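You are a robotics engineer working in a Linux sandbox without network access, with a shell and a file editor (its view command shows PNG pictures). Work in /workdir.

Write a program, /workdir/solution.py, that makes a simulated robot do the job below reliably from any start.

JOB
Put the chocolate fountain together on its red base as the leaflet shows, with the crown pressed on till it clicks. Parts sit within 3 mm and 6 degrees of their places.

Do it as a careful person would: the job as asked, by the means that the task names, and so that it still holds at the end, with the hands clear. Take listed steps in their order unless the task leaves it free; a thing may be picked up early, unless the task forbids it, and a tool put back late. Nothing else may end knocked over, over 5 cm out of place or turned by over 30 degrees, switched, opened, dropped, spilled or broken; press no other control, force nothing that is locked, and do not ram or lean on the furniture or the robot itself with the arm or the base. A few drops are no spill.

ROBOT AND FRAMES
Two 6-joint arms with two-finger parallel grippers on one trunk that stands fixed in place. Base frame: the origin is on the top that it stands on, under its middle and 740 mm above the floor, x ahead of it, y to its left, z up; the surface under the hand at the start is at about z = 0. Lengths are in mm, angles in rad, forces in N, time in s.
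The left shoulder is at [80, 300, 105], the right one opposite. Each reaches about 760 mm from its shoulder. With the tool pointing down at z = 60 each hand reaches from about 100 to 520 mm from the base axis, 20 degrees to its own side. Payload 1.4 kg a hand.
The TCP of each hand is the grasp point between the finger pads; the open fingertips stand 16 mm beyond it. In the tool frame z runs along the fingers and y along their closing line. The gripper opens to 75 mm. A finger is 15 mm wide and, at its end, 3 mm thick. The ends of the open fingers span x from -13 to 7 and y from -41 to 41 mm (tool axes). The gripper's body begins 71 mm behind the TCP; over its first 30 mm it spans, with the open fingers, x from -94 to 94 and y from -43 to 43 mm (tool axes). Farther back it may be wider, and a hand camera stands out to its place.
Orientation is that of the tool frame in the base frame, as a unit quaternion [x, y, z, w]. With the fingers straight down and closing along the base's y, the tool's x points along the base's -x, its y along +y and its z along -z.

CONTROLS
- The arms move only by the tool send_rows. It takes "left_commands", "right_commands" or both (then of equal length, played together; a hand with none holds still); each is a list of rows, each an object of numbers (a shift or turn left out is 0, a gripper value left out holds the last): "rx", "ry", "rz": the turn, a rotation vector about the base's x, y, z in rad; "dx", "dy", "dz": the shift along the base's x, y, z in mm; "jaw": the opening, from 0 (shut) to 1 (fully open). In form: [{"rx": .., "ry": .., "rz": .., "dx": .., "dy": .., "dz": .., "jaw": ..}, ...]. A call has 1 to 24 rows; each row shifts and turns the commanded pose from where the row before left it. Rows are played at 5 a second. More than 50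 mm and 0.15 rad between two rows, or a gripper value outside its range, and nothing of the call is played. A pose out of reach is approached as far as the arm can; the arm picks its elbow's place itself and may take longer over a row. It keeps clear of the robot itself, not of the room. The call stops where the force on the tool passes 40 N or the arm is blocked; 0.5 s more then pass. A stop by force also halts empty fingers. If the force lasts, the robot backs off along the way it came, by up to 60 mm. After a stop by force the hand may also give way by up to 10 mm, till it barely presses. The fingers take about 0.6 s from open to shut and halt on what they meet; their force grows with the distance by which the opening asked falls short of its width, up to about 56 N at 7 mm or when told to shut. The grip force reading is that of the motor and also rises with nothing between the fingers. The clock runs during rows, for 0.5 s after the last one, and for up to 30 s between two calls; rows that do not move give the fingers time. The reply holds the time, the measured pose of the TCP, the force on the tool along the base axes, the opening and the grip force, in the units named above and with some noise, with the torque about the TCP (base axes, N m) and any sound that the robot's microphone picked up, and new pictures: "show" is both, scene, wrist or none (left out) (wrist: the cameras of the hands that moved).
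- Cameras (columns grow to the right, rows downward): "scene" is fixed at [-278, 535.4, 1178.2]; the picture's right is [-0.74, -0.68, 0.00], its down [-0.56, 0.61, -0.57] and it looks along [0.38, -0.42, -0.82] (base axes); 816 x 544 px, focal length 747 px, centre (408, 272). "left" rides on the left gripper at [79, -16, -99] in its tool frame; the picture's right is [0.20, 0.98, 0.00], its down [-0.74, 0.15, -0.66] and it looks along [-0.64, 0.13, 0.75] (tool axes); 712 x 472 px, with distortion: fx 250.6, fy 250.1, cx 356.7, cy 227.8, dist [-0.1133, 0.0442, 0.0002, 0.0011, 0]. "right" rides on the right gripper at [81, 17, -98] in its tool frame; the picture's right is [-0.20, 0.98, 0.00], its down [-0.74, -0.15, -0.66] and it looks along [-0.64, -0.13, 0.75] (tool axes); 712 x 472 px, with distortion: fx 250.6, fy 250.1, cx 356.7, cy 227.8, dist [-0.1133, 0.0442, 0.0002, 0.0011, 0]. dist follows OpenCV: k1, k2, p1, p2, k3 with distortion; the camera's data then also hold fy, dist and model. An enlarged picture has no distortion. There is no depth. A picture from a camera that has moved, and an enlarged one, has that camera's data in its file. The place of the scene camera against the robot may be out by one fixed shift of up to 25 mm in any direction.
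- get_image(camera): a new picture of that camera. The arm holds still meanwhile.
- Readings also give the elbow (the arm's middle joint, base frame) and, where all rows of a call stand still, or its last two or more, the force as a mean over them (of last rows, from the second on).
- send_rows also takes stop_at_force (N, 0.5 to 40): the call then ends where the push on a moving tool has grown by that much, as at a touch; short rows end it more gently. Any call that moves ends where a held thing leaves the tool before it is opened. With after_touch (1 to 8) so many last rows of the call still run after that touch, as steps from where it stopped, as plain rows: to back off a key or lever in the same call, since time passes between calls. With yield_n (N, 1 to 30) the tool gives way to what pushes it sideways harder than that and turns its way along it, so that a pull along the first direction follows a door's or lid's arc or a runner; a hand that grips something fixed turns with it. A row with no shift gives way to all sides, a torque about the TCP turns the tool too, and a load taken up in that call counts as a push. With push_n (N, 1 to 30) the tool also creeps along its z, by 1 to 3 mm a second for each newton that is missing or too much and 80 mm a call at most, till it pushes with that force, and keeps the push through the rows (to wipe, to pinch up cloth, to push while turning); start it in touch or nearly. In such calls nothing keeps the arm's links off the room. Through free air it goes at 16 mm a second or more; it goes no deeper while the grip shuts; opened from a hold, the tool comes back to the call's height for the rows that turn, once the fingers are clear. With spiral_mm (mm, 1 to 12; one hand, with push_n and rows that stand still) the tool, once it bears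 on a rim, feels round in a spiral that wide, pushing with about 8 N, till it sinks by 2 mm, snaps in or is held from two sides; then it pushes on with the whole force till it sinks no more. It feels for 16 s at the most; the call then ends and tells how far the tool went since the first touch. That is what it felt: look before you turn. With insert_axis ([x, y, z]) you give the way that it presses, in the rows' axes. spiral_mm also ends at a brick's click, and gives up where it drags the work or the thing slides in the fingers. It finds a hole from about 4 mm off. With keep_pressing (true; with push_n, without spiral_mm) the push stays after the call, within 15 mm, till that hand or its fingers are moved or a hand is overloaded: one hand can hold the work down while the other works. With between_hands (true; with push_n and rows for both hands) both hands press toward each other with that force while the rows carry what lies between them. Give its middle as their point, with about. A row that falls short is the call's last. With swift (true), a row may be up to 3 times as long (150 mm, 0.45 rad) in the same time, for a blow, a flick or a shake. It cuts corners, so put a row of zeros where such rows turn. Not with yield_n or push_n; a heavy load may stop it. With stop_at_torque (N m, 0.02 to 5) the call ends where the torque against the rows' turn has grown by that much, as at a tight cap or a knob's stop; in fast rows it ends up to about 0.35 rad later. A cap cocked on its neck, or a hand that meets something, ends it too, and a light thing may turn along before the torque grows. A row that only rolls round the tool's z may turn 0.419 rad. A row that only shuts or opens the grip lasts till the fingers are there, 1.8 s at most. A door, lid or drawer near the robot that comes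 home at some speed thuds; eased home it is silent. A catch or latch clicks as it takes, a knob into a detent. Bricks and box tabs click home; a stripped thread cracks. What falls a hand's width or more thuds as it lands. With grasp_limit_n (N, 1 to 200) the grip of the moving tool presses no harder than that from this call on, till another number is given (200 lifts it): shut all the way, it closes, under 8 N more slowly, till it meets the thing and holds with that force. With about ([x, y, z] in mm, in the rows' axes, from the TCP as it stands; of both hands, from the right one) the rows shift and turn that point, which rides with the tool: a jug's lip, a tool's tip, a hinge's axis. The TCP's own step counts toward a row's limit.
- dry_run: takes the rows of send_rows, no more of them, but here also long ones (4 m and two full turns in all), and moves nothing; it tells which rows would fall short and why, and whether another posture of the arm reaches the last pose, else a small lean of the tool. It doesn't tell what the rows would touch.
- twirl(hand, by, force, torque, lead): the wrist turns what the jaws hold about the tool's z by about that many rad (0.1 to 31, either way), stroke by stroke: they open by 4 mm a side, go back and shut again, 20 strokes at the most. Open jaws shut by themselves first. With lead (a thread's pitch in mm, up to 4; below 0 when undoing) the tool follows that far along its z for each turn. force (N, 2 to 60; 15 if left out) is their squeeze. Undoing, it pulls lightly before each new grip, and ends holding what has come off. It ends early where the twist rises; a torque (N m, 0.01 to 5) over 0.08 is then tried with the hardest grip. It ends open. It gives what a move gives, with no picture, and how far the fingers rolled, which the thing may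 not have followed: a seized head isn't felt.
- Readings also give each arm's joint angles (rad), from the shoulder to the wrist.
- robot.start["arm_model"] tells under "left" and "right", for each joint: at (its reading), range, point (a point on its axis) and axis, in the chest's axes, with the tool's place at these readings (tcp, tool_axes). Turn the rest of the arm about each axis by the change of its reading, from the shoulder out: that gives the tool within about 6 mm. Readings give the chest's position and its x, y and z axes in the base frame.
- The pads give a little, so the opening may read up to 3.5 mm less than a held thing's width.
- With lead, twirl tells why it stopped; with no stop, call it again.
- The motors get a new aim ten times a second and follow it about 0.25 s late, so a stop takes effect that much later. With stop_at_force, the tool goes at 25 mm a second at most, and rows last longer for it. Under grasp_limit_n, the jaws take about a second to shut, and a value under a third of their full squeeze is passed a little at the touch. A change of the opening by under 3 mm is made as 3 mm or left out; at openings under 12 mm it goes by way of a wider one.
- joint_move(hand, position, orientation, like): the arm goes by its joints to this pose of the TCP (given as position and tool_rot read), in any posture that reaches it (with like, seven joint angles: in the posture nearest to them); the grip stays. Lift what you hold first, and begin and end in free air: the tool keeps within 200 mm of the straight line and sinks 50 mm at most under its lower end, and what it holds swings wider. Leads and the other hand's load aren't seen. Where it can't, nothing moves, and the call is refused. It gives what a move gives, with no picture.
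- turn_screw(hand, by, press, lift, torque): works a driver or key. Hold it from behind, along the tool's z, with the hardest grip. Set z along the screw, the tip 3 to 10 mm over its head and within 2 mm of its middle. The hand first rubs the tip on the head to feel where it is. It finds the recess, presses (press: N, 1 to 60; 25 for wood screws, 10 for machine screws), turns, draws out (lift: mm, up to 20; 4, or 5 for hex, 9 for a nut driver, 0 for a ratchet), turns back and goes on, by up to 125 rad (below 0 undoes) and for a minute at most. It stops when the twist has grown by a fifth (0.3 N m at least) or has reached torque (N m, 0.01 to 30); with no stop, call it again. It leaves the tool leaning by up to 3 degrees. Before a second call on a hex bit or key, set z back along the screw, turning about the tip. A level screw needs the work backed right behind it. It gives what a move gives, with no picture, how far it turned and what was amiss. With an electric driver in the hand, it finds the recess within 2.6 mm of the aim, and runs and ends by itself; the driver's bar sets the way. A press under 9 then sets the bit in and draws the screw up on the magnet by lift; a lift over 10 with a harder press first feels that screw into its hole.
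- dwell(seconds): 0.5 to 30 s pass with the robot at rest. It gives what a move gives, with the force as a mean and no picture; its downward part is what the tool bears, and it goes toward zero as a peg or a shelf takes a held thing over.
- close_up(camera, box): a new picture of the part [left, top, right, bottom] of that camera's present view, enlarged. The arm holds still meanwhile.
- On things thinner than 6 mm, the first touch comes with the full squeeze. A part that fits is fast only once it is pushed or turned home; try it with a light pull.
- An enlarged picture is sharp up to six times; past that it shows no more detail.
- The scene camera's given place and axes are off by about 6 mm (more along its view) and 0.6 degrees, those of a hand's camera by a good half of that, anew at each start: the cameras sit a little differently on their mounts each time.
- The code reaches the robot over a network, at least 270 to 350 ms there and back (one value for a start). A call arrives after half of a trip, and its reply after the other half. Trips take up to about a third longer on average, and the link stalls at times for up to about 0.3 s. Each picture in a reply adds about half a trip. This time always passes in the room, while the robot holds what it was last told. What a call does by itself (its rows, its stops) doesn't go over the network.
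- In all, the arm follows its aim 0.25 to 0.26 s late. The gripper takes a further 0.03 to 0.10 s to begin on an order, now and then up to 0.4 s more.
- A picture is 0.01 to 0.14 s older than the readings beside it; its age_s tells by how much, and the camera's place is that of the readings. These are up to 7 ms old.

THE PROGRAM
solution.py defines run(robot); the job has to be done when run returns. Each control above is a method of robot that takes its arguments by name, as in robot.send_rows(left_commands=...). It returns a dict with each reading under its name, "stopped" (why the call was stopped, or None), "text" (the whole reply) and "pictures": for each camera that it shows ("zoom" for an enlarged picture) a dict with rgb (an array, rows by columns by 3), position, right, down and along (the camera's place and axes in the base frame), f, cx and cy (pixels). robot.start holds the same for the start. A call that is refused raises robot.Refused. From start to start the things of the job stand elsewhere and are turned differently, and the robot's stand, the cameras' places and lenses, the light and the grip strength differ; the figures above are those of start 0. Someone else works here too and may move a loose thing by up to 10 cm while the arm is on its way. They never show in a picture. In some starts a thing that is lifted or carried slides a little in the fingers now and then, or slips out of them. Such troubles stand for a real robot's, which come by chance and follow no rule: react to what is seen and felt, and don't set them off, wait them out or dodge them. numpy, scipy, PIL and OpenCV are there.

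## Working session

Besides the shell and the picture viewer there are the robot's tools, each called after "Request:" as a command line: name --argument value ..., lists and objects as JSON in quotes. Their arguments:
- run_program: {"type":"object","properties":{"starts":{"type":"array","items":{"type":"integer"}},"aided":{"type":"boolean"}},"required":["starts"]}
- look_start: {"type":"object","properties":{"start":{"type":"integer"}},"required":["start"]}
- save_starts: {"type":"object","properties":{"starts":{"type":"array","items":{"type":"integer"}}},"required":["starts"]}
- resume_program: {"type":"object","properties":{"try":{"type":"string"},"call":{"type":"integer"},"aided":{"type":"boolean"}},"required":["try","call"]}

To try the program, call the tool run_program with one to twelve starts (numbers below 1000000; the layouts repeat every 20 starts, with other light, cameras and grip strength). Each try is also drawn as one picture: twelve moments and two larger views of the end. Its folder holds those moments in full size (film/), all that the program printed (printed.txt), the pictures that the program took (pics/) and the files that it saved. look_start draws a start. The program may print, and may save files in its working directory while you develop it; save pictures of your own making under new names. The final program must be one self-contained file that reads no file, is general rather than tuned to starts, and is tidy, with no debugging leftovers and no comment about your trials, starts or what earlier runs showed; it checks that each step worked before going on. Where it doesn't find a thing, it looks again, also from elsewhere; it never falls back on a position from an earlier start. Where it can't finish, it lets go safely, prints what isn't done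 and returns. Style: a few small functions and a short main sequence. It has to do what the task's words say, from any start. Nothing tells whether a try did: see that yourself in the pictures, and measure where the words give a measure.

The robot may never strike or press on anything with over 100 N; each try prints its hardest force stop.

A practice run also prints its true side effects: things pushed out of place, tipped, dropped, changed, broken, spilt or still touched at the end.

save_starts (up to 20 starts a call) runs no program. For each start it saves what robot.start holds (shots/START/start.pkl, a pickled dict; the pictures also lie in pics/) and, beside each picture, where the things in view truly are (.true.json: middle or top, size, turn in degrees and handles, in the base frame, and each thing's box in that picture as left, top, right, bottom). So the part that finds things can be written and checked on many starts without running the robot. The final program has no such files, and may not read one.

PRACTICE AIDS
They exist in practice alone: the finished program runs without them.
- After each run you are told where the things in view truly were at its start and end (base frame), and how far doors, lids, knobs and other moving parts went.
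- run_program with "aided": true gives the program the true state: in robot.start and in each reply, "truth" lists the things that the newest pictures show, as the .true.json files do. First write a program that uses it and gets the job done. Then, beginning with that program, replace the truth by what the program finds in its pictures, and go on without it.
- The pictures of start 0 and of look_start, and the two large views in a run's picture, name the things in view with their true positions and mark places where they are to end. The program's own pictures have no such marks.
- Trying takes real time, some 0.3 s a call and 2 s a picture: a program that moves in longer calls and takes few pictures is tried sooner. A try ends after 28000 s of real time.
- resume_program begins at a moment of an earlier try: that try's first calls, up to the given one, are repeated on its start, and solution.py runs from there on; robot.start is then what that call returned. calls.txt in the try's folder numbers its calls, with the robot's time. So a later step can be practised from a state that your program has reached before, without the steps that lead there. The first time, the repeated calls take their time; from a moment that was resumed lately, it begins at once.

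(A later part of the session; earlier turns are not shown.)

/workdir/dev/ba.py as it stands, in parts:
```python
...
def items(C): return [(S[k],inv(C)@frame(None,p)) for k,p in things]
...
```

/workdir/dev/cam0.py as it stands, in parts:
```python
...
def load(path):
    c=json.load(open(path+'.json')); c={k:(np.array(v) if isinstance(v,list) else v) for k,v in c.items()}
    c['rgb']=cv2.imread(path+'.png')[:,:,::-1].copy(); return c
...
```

```bash
cd /workdir; ls; ls dev runs; cat dev/build.sh; wc -l dev/p*.py; cat dev/p1_geom.py
```

```text
dev
mont.py
pics
runs
shots
solution.py
start0
dev:
__pycache__
ba.py
build.sh
cam0.py
cams.pkl
fing.py
joff.py
kin.py
lib0.py
p1_geom.py
p2_view.py
p3_arm.py
p4_world.py
prof.pkl
scene8.npy
shapes0.py
shots.pkl
sol.py
util.py
vis.py

runs:
002_start8
003_start8
004_start8
005_start8
006_start8
007_start20
007_start22
007_start25
007_start26
007_start29
007_start33
#!/bin/bash
cd /workdir/dev; cat p1_geom.py p2_view.py p3_arm.py p4_world.py $(ls p5_*.py p6_*.py 2>/dev/null) > sol.py
  203 dev/p1_geom.py
  200 dev/p2_view.py
  122 dev/p3_arm.py
  155 dev/p4_world.py
  680 total
"""Put the chocolate fountain together on its red base, in the leaflet's order.

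Every part is round, so it is found and followed by fitting its outline in the hand cameras' pictures.
One Kalman filter holds the parts' poses together with the arms' and cameras' errors.
Lengths are in mm, angles in rad, poses are 4 x 4 matrices, twists are (shift, turn).
"""
import cv2
import numpy as np
from scipy.spatial import ConvexHull
from scipy.spatial.transform import Rotation

DEG = np.pi / 180
UP = np.array([0.0, 0.0, 1.0])
TRAY_FLOOR, TRAY_RIM = 5.0, 14.0
WORK_AREA = np.array([[120.0, -600.0], [500.0, 740.0]])


class Trouble(Exception):
    """A step did not work."""


# ---------------------------------------------------------------- geometry

def unit(v):
    return v / np.maximum(np.linalg.norm(v, axis=-1, keepdims=True), 1e-9)


def frame(R=np.eye(3), p=(0, 0, 0)):
    R, p = np.asarray(R), np.asarray(p)
    T = np.zeros(np.broadcast_shapes(R.shape[:-2], p.shape[:-1]) + (4, 4))
    T[..., :3, :3], T[..., :3, 3], T[..., 3, 3] = R, p, 1
    return T


def inv(T):
    return np.linalg.inv(T)


def spun(T, D):
    return D @ np.swapaxes(T[..., :3, :3], -1, -2)


def moved(T, P):
    return spun(T, P) + T[..., None, :3, 3]


def turn(w):
    return Rotation.from_rotvec(w).as_matrix()


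def nudged(T, twist):
    return frame(turn(twist[..., 3:]) @ T[..., :3, :3], T[..., :3, 3] + twist[..., :3])


def twist_between(A, B):
    R = B[..., :3, :3] @ np.swapaxes(A[..., :3, :3], -1, -2)
    return np.concatenate([B[..., :3, 3] - A[..., :3, 3], Rotation.from_matrix(R).as_rotvec()], -1)


def raised(T, height):
    return T @ frame(p=height * UP)


def lever(offset, R=np.eye(3)):
    """Matrix that carries a twist given in axes R to the point that lies offset from its pivot."""
    return np.block([[R, np.cross(R.T, offset).T], [np.zeros((3, 3)), R]])


def spread(xy, z, tilt, yaw=0.0):
    return np.array([xy, xy, z, tilt * DEG, tilt * DEG, yaw * DEG])


# ---------------------------------------------------------------- shapes

class Lathe:
    """A solid of revolution. Profile rows are (radius, height, how clearly that corner shows)."""

    def __init__(self, colour, profile):
        self.colour = colour
        self.r, self.z, self.crease = np.array(profile, float).T
        self.dr, self.dz = np.diff(self.r), np.diff(self.z)
        self.normal = unit(np.column_stack([self.dz, -self.dr]))
        self.radius, self.height = self.r.max(), self.z.max()
        self.middle = UP * self.height / 2

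    def outline(self, eye, step):
        """Points, directions and weights of the lines that an eye at that place would see."""
        far, bearing = np.hypot(*eye[:2]), np.arctan2(eye[1], eye[0])
        lines = [self.ring(i, far, eye[2], step) for i in range(1, len(self.r) - 1)]
        lines += [self.flank(i, far, eye[2], step, side) for i in range(len(self.dr)) for side in (-1, 1)]
        P, D, W = map(np.concatenate, zip(*lines))
        R = turn(bearing * UP).T
        return P @ R, D @ R, W

    def ring(self, i, far, high, step):
        r, z, (before, after) = self.r[i], self.z[i], self.normal[i - 1:i + 1]
        count = int(np.clip(2 * np.pi * r / step, 10, 160))
        a = (np.arange(count) + 0.5) * 2 * np.pi / count
        faces = [n[0] * (far * np.cos(a) - r) + n[1] * (high - z) > 0 for n in (before, after)]
        convex = before[0] * after[1] > before[1] * after[0]
        W = np.where(faces[0] != faces[1], 1.0 * convex, self.crease[i] * faces[0])
        c, s, W = np.cos(a[W > 0]), np.sin(a[W > 0]), W[W > 0]
        return np.column_stack([r * c, r * s, z + 0 * c]), np.column_stack([-s, c, 0 * c]), W

    def flank(self, i, far, high, step, side):
        out, up = self.normal[i]
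        c = (self.r[i] - up * (high - self.z[i]) / max(out, 1e-6)) / far
        count = round(np.hypot(self.dr[i], self.dz[i]) / step) if out > 0.05 and abs(c) < 1 else 0
        t = (np.arange(count)[:, None] + 0.5) / max(count, 1)
        radial = np.array([c, side * np.sqrt(max(1 - c * c, 0)), 0])
        along = radial * self.dr[i] + UP * self.dz[i]
        return radial * self.r[i] + UP * self.z[i] + t * along, unit(along) + 0 * t, np.ones(count)

    def hides(self, eye, P):
        """Which points lie behind this solid."""
        d, r0, z0, dr, dz = P - eye, self.r[:-1], self.z[:-1], self.dr, self.dz
        m, s = r0 * dz + dr * (eye[2] - z0), dr * d[:, 2:]
        A = (d[:, :2] ** 2).sum(1)[:, None] * dz * dz - s * s + 1e-12
        B = (d[:, :2] @ eye[:2])[:, None] * dz * dz - m * s
        square = B * B - A * (eye[:2] @ eye[:2] * dz * dz - m * m)
        t = (np.multiply.outer([-1, 1], np.sqrt(np.maximum(square, 0))) - B) / A
        x, y, z = (eye[k] + t * d[:, k:k + 1] for k in range(3))
        u = ((np.hypot(x, y) - r0) * dr + (z - z0) * dz) / (dr * dr + dz * dz)
        before = (t > 0) & (t < 1 - 1.5 / np.linalg.norm(d, axis=1)[:, None])
        return (((square > 0) | (dz == 0)) & before & (u >= 0) & (u <= 1)).any((0, 2))

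    def distance(self, P):
        r, z = np.hypot(P[..., :1], P[..., 1:2]) - self.r[:-1], P[..., 2:] - self.z[:-1]
        u = np.clip((r * self.dr + z * self.dz) / (self.dr ** 2 + self.dz ** 2), 0, 1)
        return np.hypot(r - u * self.dr, z - u * self.dz).min(-1)

    def skin(self):
        """Points spread over the outer surface."""
        heights = np.linspace(0, self.height, int(self.height / 15) + 2)
        top = self.z.argmax() + 1
        radii = np.interp(heights, self.z[1:top], self.r[1:top]).clip(12)
        return np.array([[r * np.cos(a), r * np.sin(a), z] for r, z in zip(radii, heights)
                         for a in np.linspace(0, 2 * np.pi, int(r / 5) + 4, endpoint=False)])


class Hull:
    """A convex solid, grown by a margin."""

    def __init__(self, points, margin):
        self.planes = ConvexHull(points).equations - [0, 0, 0, margin]

    def hides(self, eye, P):
        pace = (P - eye) @ self.planes[:, :3].T
        t = -(self.planes @ np.append(eye, 1)) / np.where(np.abs(pace) < 1e-9, 1e-9, pace)
        return np.where(pace < 0, t, 0).max(1) < np.where(pace > 0, t, 1).min(1).clip(None, 1)


class Fingers:
    """The two fingers at an opening, in the tool frame. Their outline tells where the hand camera sits."""
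    EDGE = np.array([[6.6, 23.1, -48.4], [6.7, 7.4, -10.9], [6.4, 2.6, 16], [6.4, 0, 16], [-4.7, 0, 16],
                     [-18.2, 0.1, 1], [-37.2, 1.5, -20], [-51.9, 2.5, -36]])
    SOLID = np.array([[7, 0, 16], [-5, 0, 16], [7, 3, 16], [7, 0, -66], [7, 24, -66], [7, 24, -48],
                      [-88, 0, -66], [-88, 24, -66]])
    colour, middle = "dark", np.zeros(3)

    def __init__(self, opening):
        self.sides = [(np.array([1, s, 1]), np.array([0, s * opening / 2, 0])) for s in (-1, 1)]

    def outline(self, eye, step):
        P, D = [], []
        for mirror, shift in self.sides:
            corners = self.EDGE * mirror + shift
            for a, b in zip(corners, corners[1:]):
                count = max(2, round(np.linalg.norm(b - a) / step))
                P += [a + (b - a) * (k + 0.5) / count for k in range(count)]
                D += [unit(b - a)] * count
        return np.array(P), np.array(D), np.ones(len(P))

    def hides(self, eye, P):
        return np.zeros(len(P), bool)

    def solids(self, margin):
        body = [[x, y, z] for x in (10, -94) for y in (-62, 62) for z in (-61, -200)]
        return [Hull(body, margin)] + [Hull(self.SOLID * m + s, margin) for m, s in self.sides]


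def tier(dome):
    collar = [(20.5, 24, 0.5), (20.5, 33.4, 0.5), (20, 34, 0.5), (16.4, 34, 1), (16.4, 18, 1), (18, 18, 0)]
    rim = [(18, 18, 0), (dome[0][0] - 2, 0, 0), (*dome[0], 1)]
    return Lathe("pale", rim + [(r, z, 0) for r, z in dome[1:]] + collar)


BASE = Lathe("red", [(0, 0, 0), (69.7, 0, 1), (75, 5.7, 0), (74.4, 20, 0), (72.4, 45.4, 0), (65.5, 63.8, 0),
                     (62.3, 67.6, 0), (56.1, 68.9, 0), (56.1, 70, 1), (12, 70, 0.5), (12, 88, 0.5),
                     (10, 90, 0.5), (4, 90, 0.5), (4, 106.4, 0.5), (2.5, 108, 0.5), (0, 108, 0)])
BASIN = Lathe("pale", [(12.3, 0, 0), (58.2, 0, 1), (80, 35, 0), (84, 36, 1), (84, 38, 1), (77, 38, 1),
                       (57, 4, 0), (50, 2, 0), (16.7, 2, 0.3), (16.7, 17.8, 0.5), (15.3, 19.5, 0.5),
                       (12.3, 19.5, 1), (12.3, 0, 0)])
AUGER = Lathe("pale", [(4.4, 0, 0), (10, 0, 1), (10, 21, 1), (4.4, 21, 0), (4.4, 165, 1), (0, 165, 0)])
TOWER = Lathe("pale", [(17, 0, 0), (21.6, 0, 1), (21.6, 63.9, 0.5), (20.4, 65, 0.5), (16, 65, 0.5),
                       (16, 188, 0.5), (14.7, 190, 0.5), (12.7, 190, 1), (12.7, 66, 0)])
SLEEVE = Lathe("red", [(17, 0, 0), (20.5, 0, 1), (20.5, 29.3, 0.5), (19.8, 30, 0.5), (17, 30, 1), (17, 0, 0)])
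CROWN = Lathe("pale", [(16.5, 0, 0), (20.5, 0, 1), (20.5, 17, 0), (27, 26, 0.3), (27, 30, 1), (24.8, 30, 1),
                       (18, 19.5, 0.5), (12.5, 19.5, 1), (12.5, 17, 0.5), (16.5, 17, 0), (16.5, 0, 0)])
LARGE = tier([(58, 0), (55.1, 5.8), (49.2, 12.4), (35.5, 19)])
MIDDLE = tier([(48, 0), (46, 5.7), (39.7, 14.3), (32.8, 19)])
SMALL = tier([(39, 0), (37.1, 5.7), (32.1, 16.9), (28.2, 19.5)])
```

```bash
cd /workdir; cat dev/p2_view.py; cat dev/p3_arm.py
```

```text
# ---------------------------------------------------------------- pictures

class View:
    """One picture, with the camera's lens and what is measured in it."""

    def __init__(self, picture):
        self.rgb = picture["rgb"]
        self.image = cv2.GaussianBlur(22 * np.sqrt(self.rgb.astype(np.float32) + 12), (0, 0), 0.8)
        self.focal = np.array([picture["f"], picture.get("fy", picture["f"])])
        self.centre = np.array([picture["cx"], picture["cy"]])
        self.distortion = picture.get("dist", np.zeros(5))
        self.size = np.array(self.rgb.shape[1::-1])
        axes = np.column_stack([picture["right"], picture["down"], picture["along"]])
        self.given = frame(Rotation.from_matrix(axes).as_matrix(), picture["position"])
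        self.maps = {}

    def project(self, P):
        k1, k2, p1, p2, _ = self.distortion
        depth = np.maximum(P[..., 2], 1.0)
        a, b = P[..., 0] / depth, P[..., 1] / depth
        r2 = np.minimum(a * a + b * b, 4)
        gain = 1 + r2 * (k1 + k2 * r2) + 2 * (p1 * b + p2 * a)
        return np.stack([a * gain + p2 * r2, b * gain + p1 * r2], -1) * self.focal + self.centre

    def trace(self, P, D):
        """Pixels of outline points given in the camera's frame, and the normals there."""
        uv = self.project(P)
        along = unit(self.project(P + 0.05 * D) - uv)
        return uv, along[..., ::-1] * [-1, 1]

    def inside(self, uv):
        return ((uv > 3) & (uv < self.size - 4)).all(-1)

    def pixels(self, uv):
        ij = np.clip(np.round(uv), 0, self.size - 1).astype(int)
        return ij[..., 1], ij[..., 0]

    def sample(self, uv):
        return cv2.remap(self.image, uv.astype(np.float32), None, cv2.INTER_LINEAR, borderMode=cv2.BORDER_REPLICATE)

    def colour(self, name):
        if name not in self.maps:
            r, g, b = np.moveaxis(cv2.GaussianBlur(self.rgb.astype(np.float32), (0, 0), 1.2) + 4, 2, 0)
            self.maps["red"] = np.clip(2 * (r / (g + b) - 0.95), 0, 1)
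            self.maps["pale"] = np.clip(2 - np.abs(np.log(r / g)) / 0.11, 0, 1) * np.clip(g / 30 - 1, 0, 1)
            self.maps["dark"] = np.clip(2 - g / 70, 0, 1)
        return self.maps[name]

    def edge_map(self, slack):
        """For 8 directions: how much of an edge lies within slack pixels, beyond what clutter would give."""
        if slack not in self.maps:
            gx, gy = (cv2.Sobel(self.image, -1, *d, scale=1 / 8) for d in ((1, 0), (0, 1)))
            xx, yy, xy = (gx * gx).sum(2), (gy * gy).sum(2), (gx * gy).sum(2)
            slope, angle = np.sqrt(xx + yy), np.arctan2(2 * xy, xx - yy)
            ridge = np.clip(2 * slope / (cv2.blur(slope, (7, 7)) + 1) - 1.6, 0, 1) * slope / (slope + 4)
            disc = cv2.getStructuringElement(cv2.MORPH_ELLIPSE, (2 * slack + 1,) * 2)
            layers = []
            for k in range(8):
                layer = cv2.dilate(ridge * np.clip(2 * np.cos(angle - k * np.pi / 4) - 0.8, 0, 1), disc)
                layer = cv2.GaussianBlur(layer, (0, 0), 0.5 + slack / 2)
                layers.append(layer - 0.7 * cv2.blur(layer, (12 * slack + 19,) * 2))
            self.maps[slack] = np.stack(layers, -1)
        return self.maps[slack]

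    def tint(self, shape, T, P):
        """Share of the shape's own colour within its outline, for one pose or many."""
        inner = self.project(moved(T, 0.7 * P[::3] + 0.3 * shape.middle))
        return (self.colour(shape.colour)[self.pixels(inner)] * self.inside(inner)).mean(-1)

    def likeness(self, shape, T, outline, slack):
        """Rough score of an outline at many poses."""
        P, D, W = outline
        uv, n = self.trace(moved(T, P), spun(T, D))
        direction = np.round(np.arctan2(n[..., 1], n[..., 0]) * 8 / np.pi).astype(int) % 8
        edges = self.edge_map(slack)[(*self.pixels(uv), direction)] * self.inside(uv)
        return edges @ W / W.sum() + 0.3 * np.minimum(self.tint(shape, T, P), 0.6)

    def nearest_edges(self, uv, n, reach):
        """Offset along n of the best colour step near each pixel, and how clear that step is."""
        s = 0.5 * np.arange(-int(2 * reach) - 3, int(2 * reach) + 4)
        across, along = uv[:, None] + s[:, None] * n[:, None], n[:, None, ::-1] * [1, -1]
        left, mid, right = (self.sample(across + k * along) for k in (-2, 0, 2))
        mean = (left + mid + right) / 3
        step = np.linalg.norm(mean[:, 2:] - mean[:, :-2], axis=2)
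        askew = np.linalg.norm(right - left, axis=2)[:, 2:-2] / 4
        low, top, high, s = step[:, :-2], step[:, 1:-1], step[:, 2:], s[2:-2]
        clear = top ** 2 / (top ** 2 + 12 + 8 * askew ** 2) * ((top >= low) & (top > high))
        best = np.arange(len(uv)), (clear * top ** 0.25 * np.exp(-(s / reach) ** 2)).argmax(1)
        shift = 0.25 * (high - low)[best] / np.maximum((2 * top - low - high)[best], 1e-6)
        return s[best[1]] + shift.clip(-0.5, 0.5), clear[best]


def visible_outline(view, shape, T, others, spacing=5):
    """Outline of a shape at pose T in the camera's frame, without what is hidden; also the share that shows."""
    eye = inv(T)[:3, 3]
    P, D, W = shape.outline(eye, spacing * np.linalg.norm(eye - shape.middle) / view.focal[0])
    shows = ~shape.hides(eye, P)
    whole, seen = W[shows].sum(), moved(T, P)
    shows &= view.inside(view.project(seen)) & (seen[:, 2] > 20)
    for solid, place in others:
        back = inv(place)
        shows[shows] = ~solid.hides(back[:3, 3], moved(back, seen[shows]))
    return (P[shows], D[shows], W[shows]), W[shows].sum() / max(whole, 1)


def thinned(outline, count):
    keep = np.unique(np.linspace(0, len(outline[0]) - 1, count).astype(int))
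    return tuple(a[keep] for a in outline)


def pixel_rates(view, T, outline):
    """Pixels and normals of an outline, and how far it moves along them for each component of a twist."""
    P = moved(T, outline[0])
    uv, n = view.trace(P, spun(T, outline[1]))
    G = np.stack([((view.project(P + 0.05 * e) - uv) * n).sum(1) / 0.05 for e in np.eye(3)], 1)
    return uv, n, np.hstack([G, np.cross(P - T[:3, 3], G)])


def rough_guesses(view, shape, T, cov, outline):
    """A few likely twists of the pose T, from random trials drawn ever closer round the best ones."""
    outline = thinned(outline, 110)
    rates = pixel_rates(view, T, outline)[2]
    blur = np.sqrt(((rates @ cov) * rates).sum(1).mean())
    guesses, root, scale = np.zeros((1, 6)), np.linalg.cholesky(cov), 1.2
    random = np.random.default_rng(0)
    while blur * scale > 1.2:
        count = 2500 if blur * scale > 12 else 700
        trials = np.resize(guesses, (count, 6)) + scale * random.normal(size=(count, 6)) @ root.T
        trials[:len(guesses)] = guesses
        slack = 4 if blur * scale > 9 else 2 if blur * scale > 3.5 else 1
        score = view.likeness(shape, nudged(T, trials), outline, slack)
        score -= 0.002 * (np.linalg.solve(root, trials.T) ** 2).sum(0)
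        guesses, scale = trials[np.argsort(-score)[:12]], scale * 0.45
    distinct = [guesses[0]]
    for guess in [*guesses[1:], np.zeros(6)]:
        if min(np.abs(rates @ (guess - other)).mean() for other in distinct) > 1.5:
            distinct.append(guess)
    return distinct[:3]


class Fit:
    """A shape's pose in the camera's frame, drawn onto the picture's edges from a first guess."""

    def __init__(self, view, shape, T, cov, others, twist):
        prior, self.quality, self.merit = np.linalg.inv(cov), 0.0, -1.0
        for k, reach in enumerate((4, 3, 3, 2, 2, 1.5, 1.5)):
            self.pose = nudged(T, twist)
            if k in (0, 3):
                outline, self.share = visible_outline(view, shape, self.pose, others, 4)
            if len(outline[0]) < 10:
                return
            uv, n, rates = pixel_rates(view, self.pose, outline)
            offset, clear = view.nearest_edges(uv, n, reach)
            weight = outline[2] * clear / (1 + (offset / (0.4 * reach)) ** 2) ** 2
            trust = weight * min(1, 50 / outline[2].sum()) / 0.5 ** 2
            self.information = rates.T @ (rates * trust[:, None])
            twist = twist + np.linalg.solve(self.information + prior, rates.T @ (trust * offset) - prior @ twist)
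        self.pose, self.support = nudged(T, twist), weight.sum()
        self.tint = view.tint(shape, self.pose, outline[0])
        self.quality = self.support / outline[2].sum()
        self.surprise = twist @ prior @ twist
        self.merit = self.quality + 0.3 * min(self.tint, 0.4) - 0.004 * self.surprise


def best_fit(view, shape, T, cov, others):
    """The best fit near pose T, or None if the shape is not in view there."""
    outline, _ = visible_outline(view, shape, T, others)
    if outline[2].sum() < 12:
        return None
    fits = [Fit(view, shape, T, cov, others, twist) for twist in rough_guesses(view, shape, T, cov, outline)]
    return max(fits, key=lambda fit: fit.merit)


def likely_places(view, camera, shape, height, count=3):
    """Places in the work area where the shape, upright at that height, best matches the picture."""
    eye, back = camera[:3, 3], inv(camera)
    found = []
    for far in np.arange(max(90, shape.radius + 20), 620, 4.0):
        a = np.arange(-np.pi, np.pi, 3.5 / far)
        places = np.column_stack([eye[0] - far * np.cos(a), eye[1] - far * np.sin(a), height + 0 * a])
        T = back @ frame(turn(a[:, None] * UP), places)
        middle = view.project(moved(T, shape.middle[None]))[:, 0]
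        ok = view.inside(middle) & (T[:, 2, 3] > 40) & in_work_area(places)
        local = np.array([far, 0, eye[2] - height])
        if ok.any():
            P, D, W = shape.outline(local, 4 * np.linalg.norm(local) / view.focal[0])
            shows = ~shape.hides(local, P)
            score = view.likeness(shape, T[ok], thinned((P[shows], D[shows], W[shows]), 70), 2)
            found.append(np.column_stack([places[ok], score]))
    found, best = np.concatenate(found or [np.zeros((0, 4))]), []
    while len(found) and len(best) < count:
        best.append(found[found[:, 3].argmax(), :3])
        found = found[np.linalg.norm(found[:, :3] - best[-1], axis=1) > 30]
    return best


def in_work_area(P):
    return ((P[..., :2] > WORK_AREA[0]) & (P[..., :2] < WORK_AREA[1])).all(-1)


# ---------------------------------------------------------------- arms

JOINTS = [0, 1, 3, 4, 5, 6]


class Chain:
    """An arm's kinematics in the base frame, for many postures at once."""

    def __init__(self, model, chest):
        self.rest, self.limits = np.array(model["at"])[JOINTS], np.array(model["range"])[JOINTS]
        self.points = moved(chest, np.array(model["point"])[JOINTS])
        self.axes = spun(chest, unit(np.array(model["axis"])[JOINTS]))
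        self.tool = chest @ frame(Rotation.from_matrix(np.transpose(model["tool_axes"])).as_matrix(), model["tcp"])
        self.foot = self.points[0] * [1, 1, 0]

    def forward(self, q):
        """Tool pose, and each joint's point and axis."""
        T, points, axes = frame(p=np.zeros(q.shape[:-1] + (3,))), [], []
        for k, (point, axis) in enumerate(zip(self.points, self.axes)):
            points.append(moved(T, point[None])[..., 0, :])
            axes.append(spun(T, axis[None])[..., 0, :])
            R = turn((q[..., k:k + 1] - self.rest[k]) * axis)
            T = T @ frame(R, point - R @ point)
        return T @ self.tool, np.stack(points, -2), np.stack(axes, -2)

    def jacobian(self, q, about=None):
        T, points, axes = self.forward(q)
        about = T[..., None, :3, 3] if about is None else about
        return T, np.swapaxes(np.concatenate([np.cross(axes, about - points), axes], -1), -1, -2)

    def solve(self, T):
        """Joint angles for tool poses, and by how much they miss."""
        wrist = T[..., :3, 3] - 185 * T[..., :3, 2] - self.foot
        q = np.zeros(T.shape[:-2] + (6,)) + [0, 0.2, 1.6, 0.3, np.pi / 2, 0]
        q[..., 0] = self.rest[0] + self.axes[0, 2] * np.arctan2(wrist[..., 1], wrist[..., 0])
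        scale = np.array([1, 1, 1, 200, 200, 200])
        for _ in range(30):
            here, J = self.jacobian(q)
            miss, J = twist_between(here, T) * scale, J * scale[:, None]
            Jt = np.swapaxes(J, -1, -2)
            step = np.linalg.solve(Jt @ J + 30 * np.eye(6), Jt @ miss[..., None])[..., 0]
            step /= np.maximum(1, np.abs(step).max(-1, keepdims=True) / 0.45)
            q, last = np.clip(q + step, *self.limits.T), q
            if np.abs(q - last).max() < 2e-4:
                break
        return q, np.linalg.norm(miss, axis=-1)


class Arm:
    """One arm: its readings, its commanded pose, and the errors that turn readings into true poses."""

    def __init__(self, robot, side, index):
        start = robot.start
        self.robot, self.side, self.index = robot, side, index
        self.chain = Chain(start["arm_model"][side], frame(np.transpose(start["chest axes"]), start["chest position"]))
        self.offsets, self.shift, self.load = np.zeros(6), np.zeros(3), None
        self.travelled = np.zeros(6)
        self.q = np.array(start[side + "_joint angles"])[JOINTS]
        self.read(start)
        self.aim = self.reading
        self.given_mount = self.mount = inv(self.reading) @ View(start["pictures"][side]).given

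    def read(self, reply):
        side = self.side
        q = np.array(reply[side + "_joint angles"])[JOINTS]
        self.travelled += np.abs(q - self.q)
        self.q, self.opening = q, reply[side + "_opening"]
        self.reading = frame(Rotation.from_quat(reply[side + "_tool_rot"]).as_matrix(), reply[side + "_position"])
        self.force = np.array(reply[side + "_wrist_force"])

    def correction(self, q):
        """What turns a read tool pose into the true one, at these read joint angles."""
        return frame(p=self.shift) @ self.chain.forward(q + self.offsets)[0] @ inv(self.chain.forward(q)[0])

    @property
    def hand(self):
        return self.correction(self.q) @ self.reading

    @property
    def camera(self):
        return self.hand @ self.mount

    def postures(self, poses):
        """True joint angles for true tool poses, and the room that is left to the joints' ends."""
        q, miss = self.chain.solve(frame(p=-self.shift) @ poses)
        low, high = self.chain.limits.T
        room = np.minimum(q - self.offsets - low, high - q + self.offsets).min(-1)
        stretch = np.abs(q[..., 2] - self.offsets[2] - low[2])
        return q, np.where(miss < 1, np.minimum(room, stretch - 0.1), -miss / 100)

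    def as_read(self, poses):
        return inv(self.correction(self.postures(poses)[0] - self.offsets)) @ poses

    def play(self, aims, jaw=None, rest=1, **options):
        """Command these read poses one per row. Returns the last reply."""
        aims = [*aims] + [aims[-1] if len(aims) else self.aim] * rest
        for first in range(0, len(aims), 24):
            rows = []
            for aim in aims[first:first + 24]:
                rows.append(dict(zip(("dx", "dy", "dz", "rx", "ry", "rz"), map(float, twist_between(self.aim, aim)))))
                if jaw is not None:
                    rows[-1]["jaw"] = float(np.clip(jaw / 75, 0, 1))
                self.aim = aim
            reply = self.robot.send_rows(**{self.side + "_commands": rows}, **options)
            self.read(reply)
            if reply["stopped"]:
                self.aim = self.reading
                break
        return reply

    def follow(self, poses, pace=28.0, **options):
        """Move through true tool poses that lie close together, easing in and out."""
        way = np.concatenate([self.aim[None], self.as_read(poses)])
        steps = twist_between(way[:-1], way[1:])
        cost = np.maximum(np.linalg.norm(steps[:, :3], axis=1) / pace, np.linalg.norm(steps[:, 3:], axis=1) / 0.09)
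        clock = np.concatenate([[0], np.cumsum(cost + 1e-6)])
        t = np.linspace(0, 1, int(1.25 * clock[-1]) + 3)[1:]
        at = np.interp(t - 0.04 * np.sin(2 * np.pi * t), clock / clock[-1], np.arange(len(way)))
        k = np.minimum(at.astype(int), len(steps) - 1)
        return self.play(nudged(way[k], steps[k] * (at - k)[:, None]), **options)
```

```bash
cd /workdir; cat dev/p4_world.py; cat solution.py; cat dev/util.py; cat mont.py
```

```text
# ---------------------------------------------------------------- what is where

class Part:
    """A part's shape and its pose: in the base frame, or in the tool frame of the arm that holds it."""

    def __init__(self, name, shape, floor=TRAY_FLOOR):
        self.name, self.shape, self.floor = name, shape, floor
        self.pose = self.holder = self.index = None
        self.built = False

    @property
    def place(self):
        return self.holder.hand @ self.pose if self.holder else self.pose


class World:
    """The filter. For each arm it holds joint offsets, a shift and the camera's mount; for each part a pose."""
    ARM_DOUBT = np.r_[0.7 * DEG, [1.3 * DEG] * 2, [2.5 * DEG] * 3, [5.0] * 3, [4.0] * 3, [0.3 * DEG] * 3]

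    def __init__(self, robot, parts):
        self.robot, self.parts = robot, parts
        self.arms = [Arm(robot, side, np.arange(15) + 15 * k) for k, side in enumerate(("left", "right"))]
        for k, part in enumerate(parts):
            part.index = np.arange(6) + 30 + 6 * k
        self.cov = np.diag(np.r_[self.ARM_DOUBT, self.ARM_DOUBT, np.ones(6 * len(parts))] ** 2)

    def known(self):
        return [part for part in self.parts if part.pose is not None]

    def doubt(self, index, sigma):
        self.cov[index, index] += np.square(sigma)

    def put(self, part, pose, sigma, holder=None, beside=None):
        """Set a part's pose anew; with beside, it shares the error of that other part."""
        part.pose, part.holder = pose, holder
        change = np.eye(len(self.cov))
        change[part.index] = 0
        if beside:
            change[np.ix_(part.index, beside.index)] = lever(pose[:3, 3] - beside.pose[:3, 3])
        self.cov = change @ self.cov @ change.T
        self.doubt(part.index, sigma)

    def influence(self, arm, part, T):
        """How each state moves a pose T that the arm's camera sees: of a part, or of the hand's own fingers."""
        S, seen = np.zeros((6, len(self.cov))), arm.mount[:3, :3].T
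        S[:, arm.index[9:]] = -lever(T[:3, 3], seen)
        if part is not None and part.holder is arm:
            S[:, part.index] = lever(np.zeros(3), seen)
        elif part is not None:
            to_camera = lever(np.zeros(3), arm.camera[:3, :3].T)
            J = arm.chain.jacobian(arm.q + arm.offsets, part.pose[:3, 3] - arm.shift)[1]
            S[:, arm.index[:9]] = -to_camera @ np.hstack([J, np.eye(6, 3)])
            S[:, part.index] = to_camera
        return S

    def correct(self, change):
        for arm in self.arms:
            d = change[arm.index]
            arm.offsets, arm.shift, arm.mount = arm.offsets + d[:6], arm.shift + d[6:9], nudged(arm.mount, d[9:])
        for part in self.known():
            part.pose = nudged(part.pose, change[part.index])

    def seen_pose(self, arm, part):
        return inv(arm.mount) if part is None else inv(arm.camera) @ part.place

    def blockers(self, arm, part):
        """Everything else that may hide a part, or the fingers, with its pose in the camera's frame."""
        solids = [(other.shape, self.seen_pose(arm, other)) for other in self.known() if other is not part]
        margin = 0.7 if part is arm.load else 2.5
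        return solids + [(hull, inv(arm.mount)) for hull in Fingers(arm.opening).solids(margin) if part is not None]

    def expect(self, arm, part):
        """A part's pose as the camera should see it, how the states move it, and its covariance."""
        T = self.seen_pose(arm, part)
        S = self.influence(arm, part, T)
        blur = 0.05 + np.linalg.norm(T[:3, 3]) ** 2 / 3e5
        return T, S, S @ self.cov @ S.T + np.diag([blur] * 3 + [0.1 * DEG] * 3) ** 2

    def fit(self, arm, view, part):
        T, _, cov = self.expect(arm, part)
        shape = Fingers(arm.opening) if part is None else part.shape
        return best_fit(view, shape, T, cov, self.blockers(arm, part))

    def accept(self, arm, part, fit):
        _, S, cov = self.expect(arm, part)
        gain = self.cov @ S.T
        for _ in range(3):
            self.correct(gain @ np.linalg.solve(cov, twist_between(self.seen_pose(arm, part), fit.pose)) * 1.0)
            break
        self.cov -= gain @ np.linalg.solve(np.eye(6) + fit.information @ cov, fit.information) @ gain.T
        self.cov = (self.cov + self.cov.T) / 2

    def picture(self, arm, box=None):
        """A new picture from an arm's camera, enlarged if a box is given."""
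        if box is None:
            picture = self.robot.get_image(camera=arm.side)["pictures"][arm.side]
        else:
            picture = self.robot.close_up(camera=arm.side, box=box)["pictures"]["zoom"]
        view = View(picture)
        arm.reading = view.given @ inv(arm.given_mount)
        way = np.sqrt(np.minimum(arm.travelled, 1.0))
        self.doubt(arm.index[:9], np.r_[(0.02 + 0.15 * way.max() + 0.25 * way) * DEG, [0.05 + 0.8 * way.max()] * 3])
        arm.travelled = np.zeros(6)
        return view

    def measure(self, arm, view, part):
        """Fit one part, or the fingers, and take the fit in if it is good."""
        fit = self.fit(arm, view, part)
        if fit is None or not believable(fit):
            return None
        self.accept(arm, part, fit)
        return fit

    def observe(self, arm, view, parts=None):
        """Measure these parts, or all that are near, the largest in the picture first. Returns the good fits."""
        def extent(part):
            T = self.seen_pose(arm, part)
            return visible_outline(view, part.shape, T, [], 12)[0][2].sum() * (np.linalg.norm(T[:3, 3]) < 620)
        sizes = {part: extent(part) for part in parts or self.known() if part.holder in (None, arm)}
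        fits = {part: self.measure(arm, view, part) for part in sorted(sizes, key=sizes.get, reverse=True) if sizes[part] > 4}
        return {part: fit for part, fit in fits.items() if fit}

    def try_place(self, arm, view, part, place, sigma):
        """The fit of an unplaced part, were it standing at that place."""
        cov = self.cov
        self.put(part, frame(p=place), sigma)
        fit = self.fit(arm, view, part) if self.vacant(part) else None
        part.pose, self.cov = None, cov
        return fit

    def vacant(self, part):
        return all(np.linalg.norm((other.pose - part.pose)[:2, 3]) > 0.7 * (other.shape.radius + part.shape.radius)
                   for other in self.known() if other is not part and not other.holder)

    def discover(self, arm, view, parts, slack=5.0):
        """Search a picture for parts whose place is unknown; the best matches are taken first."""
        sigma, offers = spread(slack, 0.3, 0.1), []
        for shape in dict.fromkeys(part.shape for part in parts):
            part = next(part for part in parts if part.shape is shape)
            for place in likely_places(view, arm.camera, shape, part.floor, 5):
                fit = self.try_place(arm, view, part, place, sigma)
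                if fit and believable(fit) and fit.quality > 0.5 and fit.share > 0.6:
                    offers.append((fit.quality, shape, np.r_[(arm.camera @ fit.pose)[:2, 3], part.floor]))
        for _, shape, place in sorted(offers, key=lambda offer: -offer[0]):
            part = next((part for part in parts if part.shape is shape and part.pose is None), None)
            if part:
                self.put(part, frame(p=place), spread(8 * slack, 0.3, 0.1) * [0.25, 0.25, 1, 1, 1, 1])
                if not (self.vacant(part) and self.measure(arm, view, part)):
                    part.pose = None


def believable(fit):
    return fit.quality > 0.35 and fit.support > 8 and fit.tint > 0.15 and fit.surprise < 40

import sys; sys.path.insert(0,'/workdir/dev')
from sol import *
import pickle
def hold(yaw,dip):
    z=np.array([np.cos(yaw)*np.cos(dip),np.sin(yaw)*np.cos(dip),-np.sin(dip)]); y=np.array([-np.sin(yaw),np.cos(yaw),0])
    return np.column_stack([np.cross(y,z),y,z])
def line(A,B,n=12): return nudged(A,np.linspace(0,1,n+1)[1:,None]*twist_between(A,B))
def run(robot):
    W=World(robot,[]); log=[]
    for arm in W.arms:
        A=arm.hand; arm.follow(line(A,frame(hold(0,45*DEG),A[:3,3]+[10,0,170])))
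    for arm,s in zip(W.arms,(1,-1)):
        for yaw in (0,-45*s,35*s):
            d=np.array([np.cos(yaw*DEG),np.sin(yaw*DEG),0])
            r=arm.follow(line(arm.hand,frame(hold(yaw*DEG,56*DEG),arm.chain.foot+220*d+[0,0,265])),rest=2,show='wrist')
            log.append((arm.side,r)); 
            if yaw==0: log.append((arm.side,robot.close_up(camera=arm.side,box=[215,130,500,320])))
    pickle.dump((robot.start,log),open('log.pkl','wb'))
from vis import *
import cam0, pickle, json, glob, os, sys
sys.path.insert(0,'/workdir')
from mont import mont
np.set_printoptions(precision=2,suppress=True,linewidth=200)
def kind(n):
    for k in ('base','basin','auger','large','middle','small','sleeve','crown','tower'):
        if k in n and 'tray' not in n: return k
def truth(start):
    d=json.load(open(f'/workdir/shots/{start%20}/pics/000_scene.true.json'))
    return [(kind(t['name']),np.array([*t['centre'][:2],t['foot_top_z'][0]])) for t in d['things'] if kind(t['name'])]
def draw(view,items,scale=1,extra=()):
    im=cv2.resize(view.rgb[:,:,::-1],None,fx=scale,fy=scale,interpolation=cv2.INTER_CUBIC)
    for i,(sh,T) in enumerate(items):
        P,D,W=edge_points(view,sh,T,[o for j,o in enumerate(items) if j!=i]+list(extra),5)
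        for u in view.project(apply(T,P)):
            cv2.circle(im,tuple((((u+0.5)*scale-0.5)*16).astype(int)),10,(255,255,0),-1,cv2.LINE_AA,4)
    return im
import sys, cv2, numpy as np
def mont(files, out, cols=2, scale=1.0):
    ims=[cv2.imread(f) if isinstance(f,str) else f for f in files]
    ims=[cv2.resize(i,None,fx=scale,fy=scale,interpolation=cv2.INTER_AREA) if scale!=1 else i for i in ims]
    h=max(i.shape[0] for i in ims); w=max(i.shape[1] for i in ims)
    ims=[cv2.copyMakeBorder(i,0,h-i.shape[0],0,w-i.shape[1],cv2.BORDER_CONSTANT) for i in ims]
    while len(ims)%cols: ims.append(np.zeros_like(ims[0]))
    cv2.imwrite(out,np.vstack([np.hstack(ims[i:i+cols]) for i in range(0,len(ims),cols)]))
if __name__=='__main__':
    mont(sys.argv[4:], sys.argv[1], int(sys.argv[2]), float(sys.argv[3]))
```

View /workdir/start0/pics/000_scene.png

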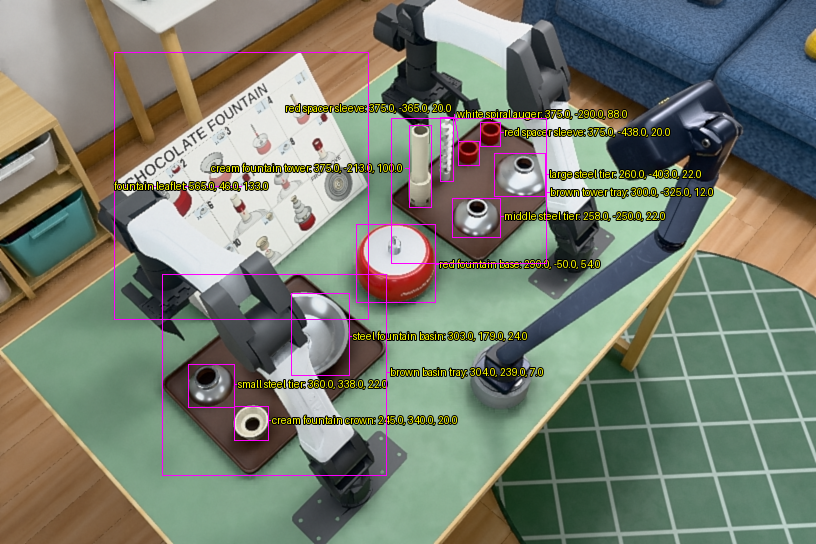

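```bash
cd /workdir; ls runs/007_start20 runs/007_start20/pics; cat runs/007_start20/calls.txt | cut -c1-200 | head -30; python3 - <<'E'
import json
d=json.load(open('/workdir/shots/0/pics/000_scene.true.json'))
for t in d['things']: print(t)
print({k:v for k,v in d.items() if k!='things'})
E
```

```text
runs/007_start20:
calls.txt
film
film.png
log.pkl
pics
printed.txt
solution.py

runs/007_start20/pics:
000_left.json
000_left.png
000_right.json
000_right.png
000_scene.json
000_scene.png
004_left.json
004_left.png
005_zoom.json
005_zoom.png
006_left.json
006_left.png
008_left.json
008_left.png
010_right.json
010_right.png
011_zoom.json
011_zoom.png
012_right.json
012_right.png
014_right.json
014_right.png
1 3.3 s send_rows
2 6.8 s send_rows
3 9.7 s send_rows
4 10.2 s close_up
5 14.0 s send_rows
6 19.6 s send_rows
7 22.6 s send_rows
8 23.1 s close_up
9 27.0 s send_rows
10 32.6 s send_rows
{'name': 'red fountain base', 'centre': [290.0, -50.0, 54.0], 'size': [150.0, 150.0, 108.0], 'yaw': -90.0, 'tilt': 0, 'foot_top_z': [0.0, 108.0], 'box': [356, 224, 435, 302]}
{'name': 'steel fountain basin', 'centre': [303.0, 179.0, 24.0], 'size': [168.0, 168.0, 38.0], 'yaw': 179.0, 'tilt': 0, 'foot_top_z': [5.0, 43.0], 'box': [291, 293, 349, 375]}
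{'name': 'white spiral auger', 'centre': [375.0, -290.0, 88.0], 'size': [23.0, 23.0, 165.0], 'yaw': 180.0, 'tilt': 0, 'foot_top_z': [5.0, 170.0], 'box': [440, 117, 453, 181]}
{'name': 'cream fountain tower', 'centre': [375.0, -213.0, 100.0], 'size': [43.0, 43.0, 190.0], 'yaw': -180.0, 'tilt': 0, 'foot_top_z': [5.0, 195.0], 'box': [409, 125, 431, 207]}
{'name': 'large steel tier', 'centre': [260.0, -403.0, 22.0], 'size': [116.0, 116.0, 34.0], 'yaw': -180.0, 'tilt': 0, 'foot_top_z': [5.0, 39.0], 'box': [494, 153, 545, 196]}
{'name': 'red spacer sleeve', 'centre': [375.0, -365.0, 20.0], 'size': [41.0, 41.0, 30.0], 'yaw': -180.0, 'tilt': 0, 'foot_top_z': [5.0, 35.0], 'box': [458, 141, 479, 165]}
{'name': 'middle steel tier', 'centre': [258.0, -250.0, 22.0], 'size': [96.0, 96.0, 34.0], 'yaw': -180.0, 'tilt': 0, 'foot_top_z': [5.0, 39.0], 'box': [452, 198, 500, 237]}
{'name': 'red spacer sleeve', 'centre': [375.0, -438.0, 20.0], 'size': [41.0, 41.0, 30.0], 'yaw': 180.0, 'tilt': 0, 'foot_top_z': [5.0, 35.0], 'box': [480, 122, 500, 146]}
{'name': 'small steel tier', 'centre': [360.0, 338.0, 22.0], 'size': [78.0, 78.0, 34.0], 'yaw': 179.0, 'tilt': 0, 'foot_top_z': [5.0, 39.0], 'box': [188, 364, 234, 407]}
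{'name': 'cream fountain crown', 'centre': [245.0, 340.0, 20.0], 'size': [54.0, 54.0, 30.0], 'yaw': 179.0, 'tilt': 0, 'foot_top_z': [5.0, 35.0], 'box': [234, 406, 268, 440]}
{'name': 'brown tower tray', 'centre': [300.0, -325.0, 12.0], 'size': [240.0, 320.0, 23.0], 'yaw': -180.0, 'tilt': 0, 'foot_top_z': [0.0, 23.0], 'box': [391, 118, 546, 263]}
{'name': 'brown basin tray', 'centre': [304.0, 239.0, 7.0], 'size': [240.0, 320.0, 14.0], 'yaw': 179.0, 'tilt': 0, 'foot_top_z': [0.0, 14.0], 'box': [162, 274, 386, 475]}
{'name': 'fountain leaflet', 'centre': [565.0, 46.0, 133.0], 'size': [420.0, 193.0, 265.0], 'yaw': -88.0, 'tilt': 0, 'foot_top_z': [0.0, 265.0], 'box': [114, 52, 368, 319]}
{'time_s': 0.0}
```

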